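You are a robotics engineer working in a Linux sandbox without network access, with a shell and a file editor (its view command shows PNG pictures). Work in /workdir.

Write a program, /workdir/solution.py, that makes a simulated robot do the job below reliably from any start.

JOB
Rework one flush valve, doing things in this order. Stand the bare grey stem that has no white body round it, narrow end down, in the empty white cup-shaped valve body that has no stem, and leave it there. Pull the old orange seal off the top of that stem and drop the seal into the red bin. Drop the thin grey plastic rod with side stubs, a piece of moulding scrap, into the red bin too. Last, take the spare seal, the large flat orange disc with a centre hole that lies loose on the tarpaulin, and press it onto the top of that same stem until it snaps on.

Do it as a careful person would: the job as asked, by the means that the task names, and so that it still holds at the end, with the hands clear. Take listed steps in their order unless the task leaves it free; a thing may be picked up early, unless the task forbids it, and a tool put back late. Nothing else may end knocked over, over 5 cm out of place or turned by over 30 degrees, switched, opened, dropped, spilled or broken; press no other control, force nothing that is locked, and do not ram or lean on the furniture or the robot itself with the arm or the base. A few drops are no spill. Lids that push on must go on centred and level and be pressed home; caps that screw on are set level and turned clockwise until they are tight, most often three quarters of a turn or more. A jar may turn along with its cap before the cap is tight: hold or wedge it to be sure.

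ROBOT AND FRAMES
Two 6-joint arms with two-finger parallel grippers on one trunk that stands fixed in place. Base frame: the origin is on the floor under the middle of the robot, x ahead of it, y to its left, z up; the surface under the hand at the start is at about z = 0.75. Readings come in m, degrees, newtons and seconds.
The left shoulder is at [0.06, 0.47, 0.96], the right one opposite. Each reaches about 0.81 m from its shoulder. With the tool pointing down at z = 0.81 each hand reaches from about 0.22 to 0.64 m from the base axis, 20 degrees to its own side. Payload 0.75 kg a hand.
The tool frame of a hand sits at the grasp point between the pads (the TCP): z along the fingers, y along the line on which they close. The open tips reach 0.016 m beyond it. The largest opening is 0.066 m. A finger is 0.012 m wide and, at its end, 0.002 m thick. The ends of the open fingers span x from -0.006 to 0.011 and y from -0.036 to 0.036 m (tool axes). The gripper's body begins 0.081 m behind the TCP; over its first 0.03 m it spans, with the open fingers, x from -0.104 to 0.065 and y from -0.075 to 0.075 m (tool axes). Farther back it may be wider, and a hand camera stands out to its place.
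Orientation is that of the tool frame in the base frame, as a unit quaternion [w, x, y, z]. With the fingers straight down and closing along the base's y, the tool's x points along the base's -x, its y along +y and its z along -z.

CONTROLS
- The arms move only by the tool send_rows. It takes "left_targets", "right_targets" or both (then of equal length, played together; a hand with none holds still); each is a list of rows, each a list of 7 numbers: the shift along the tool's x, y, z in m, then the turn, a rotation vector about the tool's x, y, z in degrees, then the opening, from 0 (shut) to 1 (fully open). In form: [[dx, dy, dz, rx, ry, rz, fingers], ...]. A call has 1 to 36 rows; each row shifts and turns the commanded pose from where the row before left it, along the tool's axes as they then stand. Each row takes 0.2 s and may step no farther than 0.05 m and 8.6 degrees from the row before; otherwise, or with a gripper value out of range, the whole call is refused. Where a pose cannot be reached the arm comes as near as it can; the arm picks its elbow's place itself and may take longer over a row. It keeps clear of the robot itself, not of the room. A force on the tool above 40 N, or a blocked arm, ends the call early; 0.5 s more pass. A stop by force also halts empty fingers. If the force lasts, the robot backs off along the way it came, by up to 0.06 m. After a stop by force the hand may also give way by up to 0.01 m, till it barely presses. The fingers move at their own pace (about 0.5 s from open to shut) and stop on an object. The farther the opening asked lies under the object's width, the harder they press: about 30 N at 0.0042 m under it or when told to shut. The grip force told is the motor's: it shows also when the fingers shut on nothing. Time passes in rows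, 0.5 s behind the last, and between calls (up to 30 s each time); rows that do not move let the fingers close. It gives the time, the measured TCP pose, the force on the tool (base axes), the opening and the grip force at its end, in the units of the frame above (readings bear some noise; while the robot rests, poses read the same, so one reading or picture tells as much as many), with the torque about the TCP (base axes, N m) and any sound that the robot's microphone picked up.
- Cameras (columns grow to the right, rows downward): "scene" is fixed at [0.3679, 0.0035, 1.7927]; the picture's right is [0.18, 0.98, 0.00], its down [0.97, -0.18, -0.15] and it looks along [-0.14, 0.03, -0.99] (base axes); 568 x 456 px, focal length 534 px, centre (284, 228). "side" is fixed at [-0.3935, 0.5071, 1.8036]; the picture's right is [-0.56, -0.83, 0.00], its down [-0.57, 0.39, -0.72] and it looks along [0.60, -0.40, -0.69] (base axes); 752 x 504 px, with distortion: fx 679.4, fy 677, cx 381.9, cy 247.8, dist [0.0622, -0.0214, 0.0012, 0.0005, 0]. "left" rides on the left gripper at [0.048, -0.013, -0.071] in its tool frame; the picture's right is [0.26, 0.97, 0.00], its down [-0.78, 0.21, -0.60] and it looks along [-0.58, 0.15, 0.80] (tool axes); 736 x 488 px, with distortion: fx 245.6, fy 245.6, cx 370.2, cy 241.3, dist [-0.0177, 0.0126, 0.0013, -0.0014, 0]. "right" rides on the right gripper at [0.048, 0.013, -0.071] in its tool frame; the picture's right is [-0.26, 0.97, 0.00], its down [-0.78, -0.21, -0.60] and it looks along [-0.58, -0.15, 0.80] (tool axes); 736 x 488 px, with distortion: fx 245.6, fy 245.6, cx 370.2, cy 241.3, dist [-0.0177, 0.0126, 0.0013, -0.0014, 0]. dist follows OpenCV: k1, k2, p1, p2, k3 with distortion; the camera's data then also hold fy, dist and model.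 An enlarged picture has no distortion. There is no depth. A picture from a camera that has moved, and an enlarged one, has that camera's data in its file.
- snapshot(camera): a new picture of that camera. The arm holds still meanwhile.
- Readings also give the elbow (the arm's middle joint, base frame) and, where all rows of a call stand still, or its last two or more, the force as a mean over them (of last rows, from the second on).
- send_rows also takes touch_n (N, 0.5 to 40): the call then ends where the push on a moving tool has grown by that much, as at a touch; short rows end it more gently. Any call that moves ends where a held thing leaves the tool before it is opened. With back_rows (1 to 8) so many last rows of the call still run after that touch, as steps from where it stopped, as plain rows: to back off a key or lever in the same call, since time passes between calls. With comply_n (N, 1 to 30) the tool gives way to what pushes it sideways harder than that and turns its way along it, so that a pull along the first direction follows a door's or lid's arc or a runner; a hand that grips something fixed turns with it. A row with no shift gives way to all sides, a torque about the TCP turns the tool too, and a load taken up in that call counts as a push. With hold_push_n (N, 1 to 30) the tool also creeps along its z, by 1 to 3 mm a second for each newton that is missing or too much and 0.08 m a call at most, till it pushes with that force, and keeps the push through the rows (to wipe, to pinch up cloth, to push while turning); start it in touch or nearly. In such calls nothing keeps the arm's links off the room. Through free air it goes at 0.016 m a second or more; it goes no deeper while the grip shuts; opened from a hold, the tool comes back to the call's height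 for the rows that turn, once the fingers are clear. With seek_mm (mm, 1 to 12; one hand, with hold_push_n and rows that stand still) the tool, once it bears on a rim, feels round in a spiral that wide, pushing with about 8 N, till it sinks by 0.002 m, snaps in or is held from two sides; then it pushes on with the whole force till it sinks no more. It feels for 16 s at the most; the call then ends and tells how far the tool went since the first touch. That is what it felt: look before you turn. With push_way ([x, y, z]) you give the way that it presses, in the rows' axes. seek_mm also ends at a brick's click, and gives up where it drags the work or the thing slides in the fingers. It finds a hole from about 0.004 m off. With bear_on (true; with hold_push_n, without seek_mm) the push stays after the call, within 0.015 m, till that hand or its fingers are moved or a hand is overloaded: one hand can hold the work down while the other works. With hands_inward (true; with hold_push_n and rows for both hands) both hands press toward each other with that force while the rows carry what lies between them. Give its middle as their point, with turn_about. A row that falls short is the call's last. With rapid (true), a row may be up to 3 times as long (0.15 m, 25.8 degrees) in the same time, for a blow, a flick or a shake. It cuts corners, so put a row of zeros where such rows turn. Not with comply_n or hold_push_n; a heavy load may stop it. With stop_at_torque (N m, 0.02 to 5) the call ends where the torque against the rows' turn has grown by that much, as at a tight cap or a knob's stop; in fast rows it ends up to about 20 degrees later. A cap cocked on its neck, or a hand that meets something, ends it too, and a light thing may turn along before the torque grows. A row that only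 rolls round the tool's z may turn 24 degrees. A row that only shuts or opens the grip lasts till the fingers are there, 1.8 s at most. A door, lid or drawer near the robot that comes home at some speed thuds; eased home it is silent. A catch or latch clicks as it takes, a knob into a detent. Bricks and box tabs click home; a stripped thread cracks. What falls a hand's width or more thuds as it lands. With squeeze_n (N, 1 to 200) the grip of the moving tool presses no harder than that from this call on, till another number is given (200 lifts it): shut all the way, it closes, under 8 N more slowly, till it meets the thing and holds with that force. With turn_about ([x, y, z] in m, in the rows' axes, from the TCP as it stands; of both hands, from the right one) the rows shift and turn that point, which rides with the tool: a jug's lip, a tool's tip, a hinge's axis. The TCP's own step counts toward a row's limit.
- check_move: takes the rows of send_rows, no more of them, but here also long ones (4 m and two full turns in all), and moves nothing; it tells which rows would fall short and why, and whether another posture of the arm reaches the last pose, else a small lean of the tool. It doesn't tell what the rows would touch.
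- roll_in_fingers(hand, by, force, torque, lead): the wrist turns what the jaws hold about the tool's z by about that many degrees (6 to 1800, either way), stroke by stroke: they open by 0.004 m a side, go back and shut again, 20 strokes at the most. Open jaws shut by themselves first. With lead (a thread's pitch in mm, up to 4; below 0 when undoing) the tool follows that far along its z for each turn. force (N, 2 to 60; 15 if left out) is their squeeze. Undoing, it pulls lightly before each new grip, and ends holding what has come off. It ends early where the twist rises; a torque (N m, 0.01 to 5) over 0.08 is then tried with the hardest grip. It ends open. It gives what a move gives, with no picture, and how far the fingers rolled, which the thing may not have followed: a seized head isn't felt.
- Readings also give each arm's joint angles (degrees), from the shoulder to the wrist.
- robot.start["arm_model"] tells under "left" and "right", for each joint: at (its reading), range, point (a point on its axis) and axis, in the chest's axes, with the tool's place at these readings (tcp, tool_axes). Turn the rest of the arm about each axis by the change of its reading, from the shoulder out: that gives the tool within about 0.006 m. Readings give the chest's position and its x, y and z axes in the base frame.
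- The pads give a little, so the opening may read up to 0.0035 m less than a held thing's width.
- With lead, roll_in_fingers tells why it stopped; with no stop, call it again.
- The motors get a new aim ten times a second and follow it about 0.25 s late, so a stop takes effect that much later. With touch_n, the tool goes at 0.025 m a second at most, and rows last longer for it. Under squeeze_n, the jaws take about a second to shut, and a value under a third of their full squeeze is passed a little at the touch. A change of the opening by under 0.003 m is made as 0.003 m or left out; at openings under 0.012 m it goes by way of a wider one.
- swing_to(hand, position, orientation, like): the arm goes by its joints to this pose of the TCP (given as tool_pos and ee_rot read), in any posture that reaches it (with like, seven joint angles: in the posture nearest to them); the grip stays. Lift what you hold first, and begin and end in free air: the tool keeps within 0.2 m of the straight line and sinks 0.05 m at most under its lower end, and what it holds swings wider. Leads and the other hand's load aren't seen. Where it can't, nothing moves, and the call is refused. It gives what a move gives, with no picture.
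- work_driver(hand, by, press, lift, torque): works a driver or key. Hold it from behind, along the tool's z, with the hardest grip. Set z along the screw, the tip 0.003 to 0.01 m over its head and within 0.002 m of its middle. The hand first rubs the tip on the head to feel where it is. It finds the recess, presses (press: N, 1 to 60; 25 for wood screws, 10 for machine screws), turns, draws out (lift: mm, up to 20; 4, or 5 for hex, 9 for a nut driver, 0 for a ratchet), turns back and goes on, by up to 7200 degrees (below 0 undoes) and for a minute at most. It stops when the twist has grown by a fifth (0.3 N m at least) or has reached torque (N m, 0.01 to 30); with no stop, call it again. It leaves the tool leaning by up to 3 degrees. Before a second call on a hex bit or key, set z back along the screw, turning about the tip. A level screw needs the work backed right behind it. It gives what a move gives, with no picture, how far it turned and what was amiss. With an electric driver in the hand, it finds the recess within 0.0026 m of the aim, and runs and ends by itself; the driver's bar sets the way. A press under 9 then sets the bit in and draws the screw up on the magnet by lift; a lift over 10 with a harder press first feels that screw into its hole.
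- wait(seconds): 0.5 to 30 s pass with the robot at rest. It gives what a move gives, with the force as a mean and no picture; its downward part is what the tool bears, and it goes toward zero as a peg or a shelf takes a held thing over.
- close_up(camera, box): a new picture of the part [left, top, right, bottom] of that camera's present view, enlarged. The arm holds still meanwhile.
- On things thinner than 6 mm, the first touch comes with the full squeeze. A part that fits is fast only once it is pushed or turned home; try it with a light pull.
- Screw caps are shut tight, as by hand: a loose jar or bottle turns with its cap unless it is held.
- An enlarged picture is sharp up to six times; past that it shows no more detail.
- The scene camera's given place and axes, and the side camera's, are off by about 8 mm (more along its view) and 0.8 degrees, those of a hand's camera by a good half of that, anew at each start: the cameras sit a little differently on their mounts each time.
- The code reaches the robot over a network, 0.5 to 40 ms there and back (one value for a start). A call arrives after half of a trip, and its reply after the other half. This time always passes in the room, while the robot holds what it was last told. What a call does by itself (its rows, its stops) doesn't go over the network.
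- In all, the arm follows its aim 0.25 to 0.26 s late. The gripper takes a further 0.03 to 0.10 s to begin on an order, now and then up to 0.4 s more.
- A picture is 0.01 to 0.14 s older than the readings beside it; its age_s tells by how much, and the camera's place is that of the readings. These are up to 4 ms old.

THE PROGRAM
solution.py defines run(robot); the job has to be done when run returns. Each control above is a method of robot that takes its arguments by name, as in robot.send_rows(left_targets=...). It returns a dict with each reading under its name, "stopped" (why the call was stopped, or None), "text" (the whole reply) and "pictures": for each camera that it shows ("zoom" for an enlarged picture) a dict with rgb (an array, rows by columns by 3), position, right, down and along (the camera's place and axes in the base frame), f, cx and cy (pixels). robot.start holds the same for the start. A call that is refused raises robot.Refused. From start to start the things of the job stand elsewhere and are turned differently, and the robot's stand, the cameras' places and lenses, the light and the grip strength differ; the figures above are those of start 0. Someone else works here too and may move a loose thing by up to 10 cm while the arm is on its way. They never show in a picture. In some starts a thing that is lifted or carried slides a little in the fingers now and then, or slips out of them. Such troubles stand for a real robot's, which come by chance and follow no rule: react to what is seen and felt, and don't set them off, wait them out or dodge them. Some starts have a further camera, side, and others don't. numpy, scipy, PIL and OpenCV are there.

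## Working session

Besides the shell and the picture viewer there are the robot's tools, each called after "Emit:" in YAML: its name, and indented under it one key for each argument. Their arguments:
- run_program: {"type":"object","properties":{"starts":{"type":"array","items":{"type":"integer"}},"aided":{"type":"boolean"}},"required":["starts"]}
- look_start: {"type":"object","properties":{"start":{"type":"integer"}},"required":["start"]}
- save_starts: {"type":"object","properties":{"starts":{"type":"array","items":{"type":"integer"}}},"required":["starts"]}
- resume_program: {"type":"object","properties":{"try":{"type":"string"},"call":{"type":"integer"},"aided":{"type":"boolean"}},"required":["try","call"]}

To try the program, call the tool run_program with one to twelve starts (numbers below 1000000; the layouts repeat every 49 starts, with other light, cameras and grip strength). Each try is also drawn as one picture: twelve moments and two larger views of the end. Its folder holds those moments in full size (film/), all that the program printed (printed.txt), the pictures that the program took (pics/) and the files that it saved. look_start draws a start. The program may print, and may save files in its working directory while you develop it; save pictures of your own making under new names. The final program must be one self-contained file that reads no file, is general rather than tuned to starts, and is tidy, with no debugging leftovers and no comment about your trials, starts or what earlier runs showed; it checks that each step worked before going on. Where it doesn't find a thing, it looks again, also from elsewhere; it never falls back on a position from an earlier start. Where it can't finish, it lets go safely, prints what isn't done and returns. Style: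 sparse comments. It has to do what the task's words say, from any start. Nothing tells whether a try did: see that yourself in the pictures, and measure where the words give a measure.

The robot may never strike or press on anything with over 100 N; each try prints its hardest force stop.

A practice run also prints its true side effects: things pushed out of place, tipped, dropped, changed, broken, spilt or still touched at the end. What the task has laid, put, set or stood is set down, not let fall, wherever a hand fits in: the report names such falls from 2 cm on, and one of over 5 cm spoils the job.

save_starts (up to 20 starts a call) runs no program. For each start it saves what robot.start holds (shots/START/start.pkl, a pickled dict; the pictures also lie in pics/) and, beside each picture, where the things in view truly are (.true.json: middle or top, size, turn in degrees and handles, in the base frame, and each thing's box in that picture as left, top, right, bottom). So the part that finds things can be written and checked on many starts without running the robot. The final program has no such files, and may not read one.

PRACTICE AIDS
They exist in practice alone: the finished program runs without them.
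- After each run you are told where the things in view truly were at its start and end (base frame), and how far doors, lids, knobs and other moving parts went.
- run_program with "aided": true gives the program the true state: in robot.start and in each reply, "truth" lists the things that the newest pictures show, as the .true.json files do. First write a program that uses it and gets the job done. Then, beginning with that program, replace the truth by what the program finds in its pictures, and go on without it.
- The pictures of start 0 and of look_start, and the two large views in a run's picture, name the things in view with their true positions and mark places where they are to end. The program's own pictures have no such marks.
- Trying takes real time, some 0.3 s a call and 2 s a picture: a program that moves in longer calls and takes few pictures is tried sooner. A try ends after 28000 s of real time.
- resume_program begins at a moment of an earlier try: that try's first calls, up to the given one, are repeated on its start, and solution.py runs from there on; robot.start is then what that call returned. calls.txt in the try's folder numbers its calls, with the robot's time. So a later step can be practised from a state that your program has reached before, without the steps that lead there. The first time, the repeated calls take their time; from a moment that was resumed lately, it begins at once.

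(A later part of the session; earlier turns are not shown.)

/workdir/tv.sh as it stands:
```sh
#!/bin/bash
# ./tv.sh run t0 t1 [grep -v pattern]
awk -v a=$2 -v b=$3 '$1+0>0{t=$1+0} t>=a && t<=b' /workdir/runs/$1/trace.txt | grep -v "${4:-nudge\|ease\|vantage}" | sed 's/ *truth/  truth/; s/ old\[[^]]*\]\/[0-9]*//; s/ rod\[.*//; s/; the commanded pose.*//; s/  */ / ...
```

```bash
cd /workdir && cat src/d_plan.py; cat src/z_debug.py
```

```text
# ---------------------------------------------------------------- keeping clear

CLEAR_HEIGHT = 1.06
STAND_FRONT, STAND_TOP = 0.18, 0.825


def box_points(x, y, z):
    ranges = [np.linspace(low, high, int((high - low) / 0.025) + 2) for low, high in (x, y, z)]
    return np.array(list(product(*ranges)))


HAND_BODY = np.concatenate([
    box_points((-0.033, 0.033), (-0.076, 0.076), (-0.112, -0.068)),
    box_points((0.030, 0.065), (-0.028, 0.005), (-0.088, -0.060)),
    box_points((-0.112, -0.040), (-0.024, 0.024), (-0.148, -0.090)),
    box_points((-0.032, 0.032), (-0.032, 0.032), (-0.225, -0.112))])


def finger_points(gap):
    return np.array([(0.003 + x * width, side * (gap / 2 + thickness), z)
                     for x, side in product((-1, 1), repeat=2)
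                     for z, width, thickness in ((TIP, 0.006, 0.002), (-0.006, 0.012, 0.011),
                                                 (-0.03, 0.02, 0.022), (-0.058, 0.029, 0.028))])


def beyond(*overhangs):
    """Signed distance from a solid, given how far points lie outside each pair of its faces."""
    overhangs = np.array(overhangs)
    return np.linalg.norm(np.maximum(overhangs, 0), axis=0) + np.minimum(overhangs.max(0), 0)


def off_segment(points, a, b):
    points, a, b = points * FLAT, a * FLAT, b * FLAT
    share = np.clip((points - a) @ (b - a) / max((b - a) @ (b - a), 1e-9), 0, 1)
    return np.linalg.norm(points - a - share[..., None] * (b - a), axis=-1)


class Room:
    """What an arm has to keep clear of: the robot's stand, the bin, the valve and any clutter."""

    def __init__(self, reject_bin, valve, clutter=(), shift=np.zeros(3)):
        self.bin, self.bin_axes = reject_bin.centre + shift * FLAT, turn(reject_bin.yaw * UP)
        self.valve = valve + shift * FLAT
        clutter = [point + shift * FLAT for point in clutter if norm((point - valve) * FLAT) > 0.13]
        self.clutter = cKDTree(clutter) if clutter else None

    def off_bin(self, points):
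        local = (points - self.bin) @ self.bin_axes
        return beyond(*(abs(local[..., k]) - BIN_SIZE[k] / 2 for k in (0, 1)), local[..., 2] - BIN_SIZE[2])

    def off_others(self, points):
        gaps = [self.off_bin(points), beyond(points[..., 0] - STAND_FRONT, points[..., 2] - STAND_TOP)]
        return np.min(gaps + ([self.clutter.query(points)[0]] if self.clutter else []), axis=0)

    def distance(self, points):
        out, height = np.linalg.norm((points - self.valve) * FLAT, axis=-1), points[..., 2] - TABLE
        return np.min([beyond(out - 0.039, height - CUP.height), beyond(out - 0.03, height - 0.24),
                       self.off_others(points)], axis=0)

    def clearance(self, hand, place, axes, gap):
        """The hand's and forearm's least distance from things; -1 where the arm can't take the pose."""
        arm = posture(hand.shoulder, place, axes)
        if arm.stretch > STRETCH + 0.01 or not 20 < arm.bend < 118 or arm.twist > 70 or arm.roll > 145:
            return -1
        forearm = np.linspace(arm.wrist, arm.elbow, 12)
        body = np.r_[HAND_BODY, finger_points(gap)] @ axes.T + place
        return min(self.distance(body).min(), self.distance(forearm).min() - 0.033)

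    def way_in(self, hand, place, axes, gap):
        """The best point at a clear height from which a straight move leads to the pose."""
        def worth(entry):
            least = min(self.clearance(hand, p, axes, gap) for p in np.linspace(place, entry, 7))
            return min(least, 0.035) - 0.05 * norm((entry - place) * FLAT), least, entry

        above = place * FLAT + (CLEAR_HEIGHT - 0.02) * UP
        entries = [above] + [above + far * bearing(k * np.pi / 6)
                             for far in (0.05, 0.1, 0.16) for k in range(12)]
        return max(map(worth, entries), key=lambda option: option[0])[1:]

    def choose(self, hand, grasps):
        """The grasp that best joins ease (a low cost) with clearance, and its way in."""
        def worth(grasp):
            return 40 * min(grasp.clearance, 0.03) - grasp.cost - 3 * (grasp.clearance < 0.008)

        for grasp in grasps:
            grasp.clearance = self.clearance(hand, grasp.place, grasp.axes, grasp.gap)
        best = None
        for grasp in sorted(grasps, key=worth, reverse=True)[:25]:
            if best is not None and worth(grasp) <= worth(best):
                break
            least, grasp.entry = self.way_in(hand, grasp.place + 0.03 * UP, grasp.axes, grasp.gap)
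            grasp.clearance = min(grasp.clearance, least)
            best = grasp if best is None else max(best, grasp, key=worth)
        best.worth = worth(best)
        return best


def table_grasp(point, heading, pitch, gap, cost):
    """The pose in which the fingertips' lowest corners touch the table either side of a point."""
    axes, slope = tool(heading, pitch), np.sin(np.radians(pitch))
    offset = 0.002 * abs(slope) * UP - axes @ [PAD[0] + 0.003 * np.clip(10 * slope, -1, 1), 0, TIP]
    return SimpleNamespace(place=point * FLAT + TABLE * UP + offset, offset=offset, axes=axes, heading=heading,
                           gap=gap, cost=cost)


def disc_grasps(hand, centre, pitches):
    return [table_grasp(centre, hand.heading(centre) + np.radians(swivel), pitch, FULL_GAP,
                        (pitch / 22) ** 2 + abs(swivel) / 300)
            for swivel in range(-135, 136, 15) for pitch in pitches]


def into_the_open(room, hand, grasp, centre, pitch):
    """The shortest clear shift that brings a gripped seal to where it can be taken with this pitch."""
    def cost(shift):
        ease = max(room.clearance(hand, other.place, other.axes, other.gap)
                   for other in disc_grasps(hand, centre + shift, [pitch])[::3])
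        way = min(min(room.clearance(hand, grasp.place + share * shift, grasp.axes, grasp.gap),
                      room.distance(centre + share * shift) - SEAL_RADIUS) for share in (0.3, 0.6, 1))
        return norm(shift) + 10 * max(0, 0.03 - ease) + 50 * max(0, min(0.015, grasp.clearance) - way)

    return min((far * bearing(k * np.pi / 9) for far in (0.05, 0.08, 0.11, 0.15) for k in range(18)), key=cost)


def out_of_the_way(room, hand, centre):
    """The shift of the valve that best makes room for the hand at a seal that lies beside it."""
    def cost(shift):
        after, foot = copy(room), (room.valve + shift) * FLAT + TABLE * UP
        after.valve = room.valve + shift
        ease = max(after.clearance(hand, grasp.place, grasp.axes, grasp.gap)
                   for grasp in disc_grasps(hand, centre, [0]))
        total = norm(shift) + 5 * max(0, 0.025 - ease) + 3 * max(0, norm((foot - hand.shoulder) * FLAT) - 0.46)
        total += 10 * max(0, 0.06 - off_segment(centre, room.valve, foot))
        return total + 3 * max(0, 0.1 - room.off_others(foot))

    return min((far * bearing(k * np.pi / 9) for far in (0.05, 0.08, 0.11) for k in range(18)), key=cost)


def rod_grasps(hand, rod, room):
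    """Ways to take a rod: across it, askew so that it swings square, or by first raking it into the open."""
    options, line = [], rod.centre + np.linspace(-0.05, 0.05, 11)[:, None] * rod.axis
    for along, flip, skew, pitch in product((0, -0.02, 0.02, -0.034, 0.034), (0, np.pi),
                                            (0, -20, 20, -35, 35, -50, 50, -90, 90), range(-45, 46, 9)):
        spin, point, rake = np.radians(skew), rod.centre + along * rod.axis, None
        heading = np.arctan2(rod.axis[1], rod.axis[0]) + flip + spin
        cost = (pitch / 50) ** 2 + (along / 0.055) ** 2
        if abs(skew) < 90:
            gap = min(FULL_GAP, (0.026 + 0.008 * abs(np.sin(spin))) / np.cos(spin))
            cost += (skew / 55) ** 2 + abs(skew * pitch) / 1200
            free = not skew or room.distance(point + (line - point) @ turn(spin * UP).T).min() > 0.008
        else:
            point, gap, cost = point + 0.011 * bearing(heading), 0.045, cost + 1.2
            rake = -0.06 * bearing(heading)
            free = abs(along) < 0.03 and room.distance(line + rake).min() > room.distance(line).min() + 0.02
        grasp = table_grasp(point, heading, pitch, gap, cost)
        grasp.from_rod, grasp.rake = grasp.place - rod.centre, rake
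        view = hand.view(hand.picture, grasp.place + 0.08 * UP, grasp.axes)
        if free and view.inside(view.project(line)).mean() > 0.6:
            if rake is None or room.clearance(hand, grasp.place + rake, grasp.axes, gap) > 0.01:
                options.append(grasp)
    return options


def work_spot(room, left, right, loose):
    """The handiest place for the valve that both hands reach, past the loose things (point, radius)."""
    def cost(spot):
        reach = norm((spot - right.shoulder) * FLAT)
        total = norm(spot - room.valve) + 8 * max(0, reach - 0.725) + 8 * max(0, 0.6 - reach)
        total += 3 * max(0, norm((spot - left.shoulder) * FLAT) - 0.53) + 8 * max(0, 0.25 - spot[0])
        total += 3 * max(0, 0.14 - room.off_bin(spot * FLAT + TABLE * UP))
        brush = [0.05 + radius - off_segment(point, room.valve, spot) for point, radius in loose]
        crowd = [0.12 - norm((point - spot) * FLAT) for point, _ in loose]
        return total + (8 * max([0] + brush) + 0.7 * max([0] + crowd)) * (norm(spot - room.valve) > 0)

    return min((room.valve + far * bearing(k * np.pi / 18)
                for far in np.arange(0, 0.22, 0.01) for k in range(36)), key=cost)


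# ---- development tracing
np.set_printoptions(precision=4, suppress=True, linewidth=220)
TR = {}
def _t(h): return f"{h.link.readings['time']:6.1f} {h.side[0].upper()}"
def _mm(v): return np.round(np.asarray(v) * 1e3, 1)
_call = Link.call
def call(s, control, **k):
    o = _call(s, control, **k)
    for t in o.get("truth") or []: TR[t["name"]] = t
    for l in o["text"].split("\n"):
        if l.startswith("heard") or (o.get("stopped") and not l.startswith(("left", "right", "chest", "time"))): print(f"{s.readings['time']:6.1f}   TEXT call {s.robot.n}", l[:300])
    return o
Link.call = call
def wrap(cls, name, after):
    f = getattr(cls, name)
    def g(s, *a, **k):
        r = f(s, *a, **k); after(s, r, *a, **k); return r
    setattr(cls, name, g)
def truth(robot):
    o = robot.snapshot(camera=CAMS[-1])
    for t in o.get("truth") or []: TR[t["name"]] = t
    if o.get("truth"): print("         truth", *[f"{k}{TR[n]['centre']}/{TR[n]['tilt']}" for k, n in (("stem", "pull-out valve stem"), ("cup", "take-apart flush valve"), ("old", "orange seal"), ("spare", "spare seal"), ("rod", "plastic sprue")) if n in TR])
def pname(p): return [k for k in ("SEAL", "SEAL_FROM_BELOW", "SPARE", "FLANGE", "CUP") if globals()[k] is p][0]
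wrap(Hand, "locate", lambda s, r, part, guess, *a, **k: print(_t(s), "locate", pname(part), *((r.centre, "d", _mm(r.centre - guess), "n", np.degrees(r.axis[:2]).round(1), f"fit {r.fit:.2f}") if r else ("NONE", guess))))
wrap(Hand, "track", lambda s, r, place, *a, **k: print(_t(s), "track", place, "err", _mm(s.place - place), "off", _mm(s.aim - s.place), "F", s.force))
wrap(Hand, "fingers", lambda s, r, g: print(_t(s), "fingers", g, s.gap, s.place, "F", s.force))
LOUD = [0]
wrap(Hand, "nudge", lambda s, r, d, *a: LOUD[0] and print(_t(s), "   nudge", _mm(d), "at", _mm(s.place), "F", s.force))
def loud(cls, name):
    f = getattr(cls, name)
    def g(*a, **k):
        LOUD[0] += 1
        try: return f(*a, **k)
        finally: LOUD[0] -= 1
    setattr(cls, name, g)
loud(Hand, "push")
_hs = has_sunk
def has_sunk(seal):
    r = _hs(seal); r and print("          sunk")
    return r
_fp = find_peg
def find_peg(seal, z):
    r = _fp(seal, z)
    print("          peg", None if r is None else _mm(r.centre - seal.centre))
    return r
wrap(Hand, "bear_down", lambda s, r, c, *a, **k: print(_t(s), "bear", "at", _mm(s.place - c), "free", r, "F", s.force, "off", _mm(s.aim - s.place)))
wrap(Hand, "ease", lambda s, r, *a: print(_t(s), "ease", s.place, "F", s.force))
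wrap(Hand, "calibrate", lambda s, r: print(_t(s), "mount", s.mount.place, round(s.mount.fit, 2)))
wrap(Hand, "swing", lambda s, r, *a: print(_t(s), "swing", s.place, s.link.readings[s.side + "_joint angles"]))
wrap(Job, "glance", lambda s, r, *a, **k: print(_t(s.left), "glance", *[f"{n}{t and t.centre}" for n, t in zip(a, r)]))
wrap(Job, "vantage", lambda s, r, f, *a: print(_t(s.left), "vantage", _mm(r[0] + r[1] @ s.held.offset - f)))
wrap(Job, "let_go_top", lambda s, r, *a: print(_t(s.left), "let go"))
wrap(Job, "recover", lambda s, r: print(_t(s.left), "recovered at call", s.link.robot.n, "load", s.load))
wrap(Job, "locate_sprue", lambda s, r, rod, *a: print(_t(s.left), "sprue", r.centre, "d", _mm(r.centre - rod.centre), f"len {r.length:.4f} ang {degrees_between(r.axis, rod.axis):.1f}"))
wrap(Room, "choose", lambda s, r, h, *a: print(_t(h), "grasp", f"clear {r.clearance:.3f} cost {r.cost:.2f} gap {r.gap:.3f} z", r.axes[:, 2], "y", r.axes[:, 1], "entry", _mm(r.entry - r.place)))
if DEBUG_TRUTH:
    for _n in ("insert", "slide_valve", "hold_float", "withdraw_right", "seated", "leave", "recover", "turn_over"):
        wrap(Job, _n, lambda s, r, *a, **k: truth(s.link.robot))
import pickle, base64, zlib
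CAMS = []
class Counted:
    def __init__(s, robot, n=0): s._r, s.n, s.start, s.Refused = robot, n, robot.start, robot.Refused
    def __getattr__(s, k):
        f = getattr(s._r, k)
        def g(**a):
            s.n += 1
            return f(**a)
        return g
def _state(job):
    def hand(h):
        d = {k: v for k, v in vars(h).items() if k != "link"}
        d["picture"] = dict(d["picture"], rgb=np.zeros(d["picture"]["rgb"].shape, "u1"))
        return d
    d = {k: hand(v) if isinstance(v, Hand) else v for k, v in vars(job).items() if k != "link"}
    if d["held"]: d["held"] = SimpleNamespace(**dict(vars(d["held"]), part=pname(d["held"].part)))
    d["readings"] = {k: v for k, v in job.link.readings.items() if k != "pictures"}
    return d
STEPS = ["prepare", "stand_stem", "pull_seal", "bin_seal", "slide_home", "bin_sprue", "fit_spare"]
def _save(job, name, file):
    open(f"state_{file}.txt", "w").write(f"RESUME = ({name!r}, {job.link.robot.n}, {base64.b64encode(zlib.compress(pickle.dumps(_state(job))))!r})\n")
DONE = []
def checkpoint(name):
    def after(job, r, *a, **k):
        if name == "slide_home" and job.snapped: return
        CAMS[:] = job.cameras; DONE[:] = [name]
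        print(f"== {name} done at call {job.link.robot.n}, {job.link.readings['time']:.0f} s")
        _save(job, name, name)
    wrap(Job, name, after)
for _n in STEPS: checkpoint(_n)
wrap(Job, "recover", lambda job, r: _save(job, DONE[0], f"call{job.link.robot.n}"))
if "RESUME" in globals():
    DONE[:] = [RESUME[0]]
    def _init(job, robot):
        d = pickle.loads(zlib.decompress(base64.b64decode(RESUME[2])))
        job.link = Link(robot); job.link.readings = d.pop("readings")
        for k in ("left", "right"):
            h = Hand.__new__(Hand); vars(h).update(d[k], link=job.link); d[k] = h
        vars(job).update(d); job.taken = set(job.taken); job.fell = getattr(job, 'fell', False); job.held and setattr(job.held, 'part', globals()[getattr(job.held, 'part', 'SEAL')]); CAMS[:] = job.cameras
    Job.__init__ = _init
    def _once(name):
        f = getattr(Job, name)
        def g(s): setattr(Job, name, f)
        setattr(Job, name, g)
    for _n in STEPS[:STEPS.index(RESUME[0]) + 1]: _once(_n)
_run = run
def run(robot):
    import sys, traceback, builtins
    class Tee:
        def __init__(s): s.f = open("trace.txt", "w"); s.last = []
        def write(s, t): s.f.write(t); s.f.flush(); s.last.append(t)
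        def flush(s): pass
    out, sys.stdout = sys.stdout, Tee()
    try: _run(Counted(robot, RESUME[1] if 'RESUME' in globals() else 0))
    except BaseException: print(traceback.format_exc())
    finally:
        t, sys.stdout = sys.stdout, out
        L = "".join(t.last).strip().split("\n")
        print("\n".join([l for l in L if l.startswith(("Trouble", "Not", "Done"))] + L[-1:])[-900:])
```

```bash
cd /workdir && grep -n "Trouble\|TEXT\|==\|recovered" runs/064_start1199/trace.txt | cut -c1-220; cat runs/064_start1199/printed.txt | tail -20; ls runs/064_start1199 runs/064_start1199/film | head -50
```

```text
10:== prepare done at call 14, 18 s
46:== stand_stem done at call 119, 100 s
87: 184.2   TEXT call 234 heard: pop
92:== pull_seal done at call 254, 205 s
93: 213.2   TEXT call 258 heard: thud
95:== bin_seal done at call 261, 218 s
116:== slide_home done at call 321, 260 s
132: 314.8   TEXT call 369 heard: thud
134:== bin_sprue done at call 372, 320 s
172: 453.0   TEXT call 534 heard: thud
173: 453.0   TEXT call 534 stopped in row 4 (left hand): the held thing left the tool; the commanded pose is now the measured one
174:Trouble: the left arm was stopped: stopped in row 4 (left hand): the held thing left the tool; the commanded pose is now the measured one.
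177: 454.8 L recovered at call 535 load None
222: 597.7   TEXT call 702 heard: thud, thud
223: 597.7   TEXT call 702 stopped in row 2 (left hand): the held thing left the tool; the commanded pose is now the measured one
224:Trouble: the left arm was stopped: stopped in row 2 (left hand): the held thing left the tool; the commanded pose is now the measured one.
226: 598.6   TEXT call 703 heard: thud, thud
228: 600.3 L recovered at call 704 load None
230:Trouble: the spare can't be found.
233: 618.9 L recovered at call 719 load None
235:Trouble: the spare can't be found.
238: 635.8 L recovered at call 733 load None
240:Trouble: the spare can't be found.
243: 654.0 L recovered at call 747 load None
245:Trouble: the spare can't be found.
248: 670.1 L recovered at call 761 load None
250:Trouble: the spare can't be found.
253: 686.7 L recovered at call 775 load None
255:Trouble: the spare can't be found.
258: 703.9 L recovered at call 790 load None
260:Trouble: the spare can't be found.
263: 721.0 L recovered at call 804 load None
265:Trouble: the spare can't be found.
268: 739.6 L recovered at call 819 load None
270:Trouble: the spare can't be found.
273: 756.5 L recovered at call 833 load None
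275:Trouble: the spare can't be found.
278: 774.4 L recovered at call 847 load None
Trouble: the left arm was stopped: stopped in row 4 (left hand): the held thing left the tool; the commanded pose is now the measured one.
Trouble: the left arm was stopped: stopped in row 2 (left hand): the held thing left the tool; the commanded pose is now the measured one.
Trouble: the spare can't be found.
Trouble: the spare can't be found.
Trouble: the spare can't be found.
Trouble: the spare can't be found.
Trouble: the spare can't be found.
Trouble: the spare can't be found.
Trouble: the spare can't be found.
Trouble: the spare can't be found.
Trouble: the spare can't be found.
Trouble: the spare can't be found.
Not done: pressing the spare seal on.
Not done: pressing the spare seal on.
runs/064_start1199:
calls.txt
film
film.png
pics
printed.txt
solution.py
state_bin_seal.txt
state_bin_sprue.txt
state_call535.txt
state_call704.txt
state_call719.txt
state_call733.txt
state_call747.txt
state_call761.txt
state_call775.txt
state_call790.txt
state_call804.txt
state_call819.txt
state_call833.txt
state_call847.txt
state_prepare.txt
state_pull_seal.txt
state_slide_home.txt
state_stand_stem.txt
trace.txt

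runs/064_start1199/film:
00_0s.png
01_48s.png
02_91s.png
03_127s.png
04_196s.png
05_263s.png
06_376s.png
07_457s.png
08_562s.png
09_649s.png
10_705s.png
11_776s.png
```

```bash
cd /workdir && ./tv.sh 064_start1199 320 615 "nudge\|XXXX"
```

```text
 332.6 L track [0.5806 0.2256 0.8875] err [ 1.8 -0.2 0.8] off [ 4. 4.1 -20.4] F [-20.1 8.2 -0.3]
 332.6 L locate SPARE [0.5959 0.194 0.7519] d [-2.8 -1. -0.1] n [-2.3 -0.5] fit 1.00
 337.2 L track [0.5964 0.1924 0.8274] err [ 1.1 -0.9 0.5] off [ 2.5 8.2 -20.7] F [-23. 12. 1.8]
 337.2 L locate SPARE [0.5979 0.1939 0.7517] d [ 2. -0. -0.2] n [-0.1 0.2] fit 1.00
 339.7 L track [0.5984 0.1923 0.7972] err [-0.4 -1.1 -1.6] off [ -0.3 12.4 -24.8] F [-0.6 -0.5 5.1]
 339.7 L locate SPARE [0.5975 0.1944 0.7513] d [-0.4 0.5 -0.3] n [-0.3 0.6] fit 0.99
 345.5 L track [0.598 0.1928 0.7829] err [-0. 0.4 -2.1] off [ 2.7 7.2 -8.4] F [17.9 -7.9 -2. ]
 353.5 L bear at [ 2.2 -0.1 0.3] free 4 F [-4.4 3.2 12.1] off [ -0.6 12.2 -28.5]
 357.0 L ease [0.5991 0.1928 0.7678] F [-6.6 2.3 -0.3]
 358.6 L fingers 0 0.0564 [0.5985 0.1937 0.7678] F [-1.6 1.3 0.6]
 364.9 L track [0.5985 0.1937 0.7758] err [-1.8 1.2 -0.7] off [7.2 6.2 5.2] F [-1.1 1.3 -8.3]
 369.9 L track [0.6072 0.2429 0.7758] err [ 1. -0.6 -0.1] off [ 4.3 10.6 2.9] F [18.3 -7. -7.6]
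 382.3 L bear at [-0.1 0.2 -0.8] free 4 F [-11.6 5.4 8.5] off [ -0.1 12.3 -24.2]
 385.9 L ease [0.6064 0.2435 0.7673] F [-7.8 2.2 -0.4]
 387.4 L fingers 1.0 0.0657 [0.605 0.2427 0.7677] F [ 8.2 -4.4 2.4]
 387.4 L ease [0.605 0.2427 0.7677] F [ 8.2 -4.4 2.4]
 390.6 L track [0.605 0.2427 0.7977] err [3.7 0.1 4.9] off [5. 7.6 5.2] F [20.1 -6.3 -6.2]
 401.2 L track [0.5639 0.2679 1.04 ] err [ 1.1 -0.2 1. ] off [ 2.2 -0.7 4.7] F [ 1.2 -0.2 -7.2]
 401.2 L grasp clear 0.025 cost 0.05 gap 0.066 z [ 0.0806 -0.0332 -0.9962] y [0.3812 0.9245 0. ] entry [-50. 86.6 273.4]
 410.3 L track [0.5927 0.2747 0.8866] err [ 1.3 -2.6 -0.8] off [ 2.5 5.5 -21.4] F [-2.6 0.8 4.6]
 410.3 L locate SPARE [0.6042 0.2445 0.7533] d [-3.2 0.2 1.3] n [ 1.8 -0.3] fit 1.00
 414.9 L track [0.608 0.2428 0.8279] err [ 0.1 -1.2 -0.2] off [ 3.3 7. -18.9] F [-23.6 10.5 2.3]
 414.9 L locate SPARE [0.6057 0.2441 0.7522] d [ 1.5 -0.3 -1.1] n [-0.2 -0. ] fit 1.00
 417.3 L track [0.6096 0.2425 0.7968] err [-1.8 -0.5 1.9] off [ 2.7 11.5 -20.3] F [-20.4 7.3 4.2]
 417.3 L locate SPARE [0.6047 0.2438 0.7521] d [-1. -0.3 -0.1] n [-0.3 0. ] fit 1.00
 423.7 L track [0.6086 0.2422 0.7827] err [0.7 0.1 0.8] off [6.9 7.5 5.8] F [ 29.7 -11.4 -6.3]
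 432.3 L bear at [ 0.5 -0.2 -0.2] free 5.3 F [-2.3 1.9 10.8] off [ 0.5 11.5 -23. ]
 435.8 L ease [0.6085 0.2423 0.7669] F [ 4.5 -1.9 -0.2]
 437.3 L fingers 0 0.0561 [0.609 0.2443 0.7669] F [13.4 -6.2 0.6]
 437.3 L ease [0.609 0.2443 0.7669] F [13.4 -6.2 0.6]
 440.5 L track [0.609 0.2443 0.7969] err [ 1.7 -0.8 3.3] off [6.3 8.3 6.2] F [ 29.3 -11.6 -5.3]
 449.8 L track [0.5612 0.3292 1.04 ] err [0.5 0.6 1.3] off [ 2.6 -0.6 7.7] F [24.1 -7.5 5.6]
 451.1 L locate SEAL [0.5223 0.3448 1.0731] d [ 2.1 1.6 -0.8] n [-2.8 1.4] fit 0.90
 451.1 L vantage [38.6 46. 95. ]
 453.0 TEXT call 534 heard: thud
 453.0 TEXT call 534 stopped in row 4 (left hand): the held thing left the tool
Trouble: the left arm was stopped: stopped in row 4 (left hand): the held thing left the tool
 453.0 L ease [0.5036 0.2978 1.0818] F [-13.8 6.8 -10. ]
 454.8 L fingers 1 0.0653 [0.5048 0.2978 1.08 ] F [12.3 -5. 8. ]
 454.8 L recovered at call 535 load None
 456.7 L glance spare[0.567 0.1573 0.752 ]
 456.7 L grasp clear -1.000 cost 0.00 gap 0.066 z [ 0. 0. -1.] y [0.5134 0.8582 0. ] entry [ 0. 0. 274.]
 456.7 L grasp clear 0.011 cost 2.73 gap 0.066 z [-0.0089 -0.5735 -0.8192] y [ 0.9999 -0.0155 0. ] entry [ 0. 100. 272.3]
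 469.4 L track [0.5759 0.2027 0.8877] err [ 0.8 -0.1 0.3] off [-3.2 -1.2 -8.4] F [ 3.2 -0.2 5.6]
 469.4 L locate SPARE [0.5679 0.1623 0.7478] d [-8. 1. -4.2] n [-2.7 0.1] fit 1.00
 474.6 L track [0.568 0.1665 0.8235] err [-2.4 1.3 -4. ] off [-2.4 -3.1 -4.7] F [-17.2 7. 3.5]
 474.6 L locate SPARE [0.5699 0.1604 0.7488] d [ 2. -1.9 1. ] n [ 0.1 -0.1] fit 0.91
 476.8 L track [0.5699 0.1647 0.7945] err [ 0.1 -1.2 1. ] off [-3.6 -1.7 -8.2] F [-10.5 4.6 5.1]
 476.8 L locate SPARE [0.5702 0.1605 0.7491] d [0.3 0.1 0.2] n [-0. -0.1] fit 0.89
 480.5 L track [0.5703 0.1648 0.7807] err [ 0.2 0.6 -3.5] off [-3.8 0.7 -0.6] F [ 5.7 -2.4 0.5]
 486.1 L bear at [ 1.2 -0.2 0.6] free 6.9 F [-20.3 9.9 12.3] off [ -3.1 -2. -10.7]
 489.6 L ease [0.5717 0.1643 0.7655] F [ 3.9 -1. -1.9]
 491.2 L fingers 0 0.0558 [0.5713 0.1641 0.7656] F [10.7 -3.5 0.1]
 494.0 L track [0.5713 0.1641 0.7736] err [-0.3 -0.1 -0.4] off [ 2.1 -2.5 19.2] F [21.3 -8. -8.5]
 501.8 L track [0.5852 0.2429 0.7736] err [ 1.9 -0.3 2.4] off [ 3.5 0.8 15.3] F [ 4.2 -2.2 -7. ]
 513.4 L bear at [-0.5 1. -1.2] free 4.8 F [-19.8 4.4 9.1] off [ -4.2 0.1 -10.8]
 516.2 L ease [0.5843 0.2438 0.7644] F [ 7.7 -2.2 -0.3]
 517.7 L fingers 1.0 0.0657 [0.5831 0.2437 0.7644] F [ 0.4 -0.2 1. ]
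 517.7 L ease [0.5831 0.2437 0.7644] F [ 0.4 -0.2 1. ]
 521.9 L track [0.5831 0.2437 0.7944] err [0.8 0.1 0.2] off [ 5.6 -2.2 19.9] F [ 9.6 -1.1 -5.5]
 533.6 L track [0.5602 0.2862 1.04 ] err [ 0.7 0.7 -0.5] off [-1.3 0.7 16.9] F [ 1.8 -1.1 -7.1]
 533.6 L grasp clear 0.028 cost 0.35 gap 0.066 z [-0.0347 -0.08 -0.9962] y [-0.9174 0.398 0. ] entry [-50. 86.6 273.9]
 546.3 L track [0.572 0.2736 0.8861] err [-0.4 0.1 -0.7] off [ 0.7 -0.5 -5.5] F [-20. 7.6 0.6]
 546.3 L locate SPARE [0.5843 0.2397 0.7515] d [-5.5 -0.4 -0.5] n [2.3 0.9] fit 1.00
 550.8 L track [0.585 0.2413 0.8256] err [ 1. -0.2 0.4] off [-1.8 -1.4 -5.2] F [-22.2 8.7 2.3]
 550.8 L locate SPARE [0.5859 0.2382 0.751 ] d [ 1.6 -1.5 -0.5] n [-0.7 -0.5] fit 1.00
 553.2 L track [0.5866 0.2398 0.795 ] err [ 0.7 -1.2 0.4] off [-3.6 0.6 -9. ] F [ 2.4 -0.3 5.1]
 553.2 L locate SPARE [0.5859 0.238 0.751 ] d [ 0. -0.1 0.1] n [0.1 0.1] fit 1.00
 560.7 L track [0.5866 0.2397 0.7811] err [-0.5 -0.1 -2. ] off [0.6 0.7 7.6] F [19.8 -8.4 -2.8]
 568.5 L bear at [ 1.6 -0.2 0.2] free 4 F [ 5.3 -2.4 9.8] off [ -4.8 0.2 -11.2]
 571.4 L ease [0.5879 0.2396 0.7655] F [ 6.8 -3. -0.3]
 572.9 L fingers 0 0.0558 [0.5865 0.2402 0.7655] F [ 4.3 -0.3 2.1]
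 572.9 L ease [0.5865 0.2402 0.7655] F [ 4.3 -0.3 2.1]
 576.3 L track [0.5865 0.2402 0.7955] err [ 0.9 -0.7 0.2] off [ 4.9 -2.1 23.1] F [ 7.7 -3.7 -8.3]
 585.2 L track [0.5405 0.3283 1.04 ] err [-0.2 0.8 0.8] off [-1.2 0.9 16.3] F [ 0.8 -1.6 -8.5]
 586.5 L locate SEAL [0.505 0.3371 1.064 ] d [-0.7 -0.1 -0.2] n [-1.4 -0.7] fit 0.90
 586.5 L vantage [-80.3 95.8 95. ]
 590.7 L locate FLANGE [0.4416 0.2073 0.9713] d [-9.2 -8. 6.6] n [ 2.5 -1.9] fit 0.57
 590.7 L locate SEAL [0.3739 0.3112 1.0543] d [ 0.1 -0. 0.1] n [-1.2 1.7] fit 0.88
 590.7 L vantage [-45. 77.9 50. ]
 594.1 L track [0.3987 0.2835 1.0358] err [ 0. -0.4 -0.1] off [ 3.1 -4.1 -2.8] F [-11.7 7.6 -5.2]
 594.1 L locate FLANGE NONE [0.4416 0.2073 0.9713]
 594.1 L locate FLANGE [0.4431 0.209 0.9686] d [ 1.4 1.8 -2.7] n [0. 0.] fit 0.54
 594.1 L vantage [29.5 5.2 42. ]
 597.7 TEXT call 702 heard: thud, thud
 597.7 TEXT call 702 stopped in row 2 (left hand): the held thing left the tool
Trouble: the left arm was stopped: stopped in row 2 (left hand): the held thing left the tool
 597.7 L ease [0.4302 0.2532 1.0318] F [-6.8 4.2 -3.6]
 598.6 TEXT call 703 heard: thud, thud
 600.3 L fingers 1 0.066 [0.4291 0.2536 1.0728] F [-13. 7.5 -6.4]
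 600.3 L recovered at call 704 load None
```

View /workdir/runs/064_start1199/film.png

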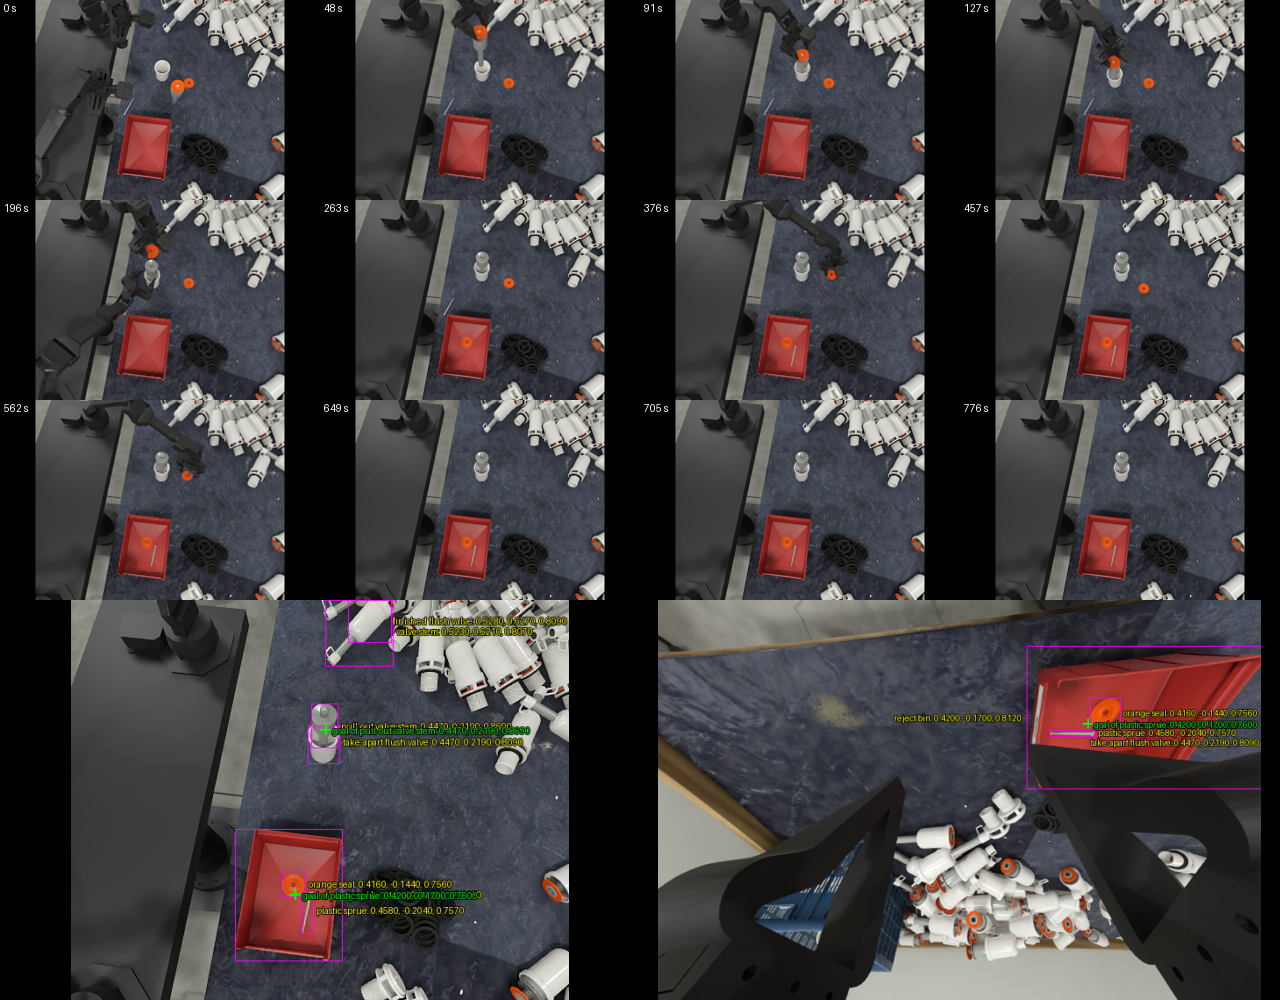

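```bash
cd /workdir && grep -l "held thing left" runs/*/trace.txt | while read f; do echo "$f: $(grep -c 'TEXT.*held thing left' $f) $(grep 'TEXT.*held thing left' $f | awk '{print $1}' | tr '\n' ' ')"; done; echo; ls runs/*/trace.txt | wc -l; cat tools/callpic.py; sed -n 1,60p tools/env2.py
```

```text
runs/030_start1000/trace.txt: 1 321.7 
runs/030_start983/trace.txt: 1 327.5 
runs/032_start983/trace.txt: 2 667.1 827.8 
runs/033_start983/trace.txt: 1 70.8 
runs/036_start983/trace.txt: 1 537.7 
runs/038_start983/trace.txt: 1 367.9 
runs/039_start983/trace.txt: 1 392.0 
runs/041_start983/trace.txt: 1 532.1 
runs/045_start1131/trace.txt: 2 317.4 368.1 
runs/045_start1133/trace.txt: 1 372.8 
runs/045_start1150/trace.txt: 1 478.3 
runs/045_start1161/trace.txt: 2 397.2 528.6 
runs/064_start1199/trace.txt: 2 453.0 597.7 

98
import sys,glob,os
def pics(run):
    """(time, path) for every picture call of a run"""
    fs=sorted(f for f in glob.glob(f'/workdir/runs/{run}/pics/*.png') if not os.path.basename(f).startswith('000'))
    fs.sort(key=lambda f:int(os.path.basename(f).split('_')[0]))
    ts=[float(l.split()[1]) for l in open(f'/workdir/runs/{run}/calls.txt') if l.split()[-1] in('close_up','snapshot')]
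    return list(zip(ts[-len(fs):],fs))
def at(run,t): return [f for tt,f in pics(run) if abs(tt-t)<.06]
if __name__=='__main__':
    out=[]
    for a in sys.argv[1:]:
        if '_' in a: run=a
        else: out+=at(run,float(a))
    print(*out)
def near(run,t):
    return min(pics(run),key=lambda p:abs(p[0]-t)+(0 if 'zoom' in p[1] else 5))[1]
import os,json,pickle,glob,sys
sys.path.insert(0,'/workdir')
for _f in sorted(glob.glob('/workdir/src/[a-y]_*.py')): exec(open(_f).read())
np.set_printoptions(precision=4,suppress=True,linewidth=200)
from tools.spr import things
def loadpic(path):
    d=json.load(open(path.replace('.png','.json'))); d['rgb']=cv2.imread(path)[:,:,::-1].copy()
    for k in ('position','right','down','along'): d[k]=np.array(d[k])
    return d
def draw(v,*uvs):
    im=v.rgb[:,:,::-1].copy()
    for uv in uvs:
        for u in np.reshape(uv,(-1,2)): cv2.circle(im,(int(round(u[0]*8)),int(round(u[1]*8))),8,(0,255,0),-1,cv2.LINE_AA,3)
    return im
def sheet(ims,out='v/g.png',nc=5,w=380,h=330):
    T=[]
    for im in ims:
        s=min(w/im.shape[1],h/im.shape[0]); im=cv2.resize(im,None,fx=s,fy=s,interpolation=cv2.INTER_AREA); c=np.zeros((h+1,w+1,3),'u1'); c[:im.shape[0],:im.shape[1]]=im; T.append(c)
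    while len(T)%nc: T.append(T[0]*0)
    cv2.imwrite(out,np.vstack([np.hstack(T[i:i+nc]) for i in range(0,len(T),nc)]))
def start(s): return pickle.load(open(f'/workdir/shots/{s}/start.pkl','rb'))
```

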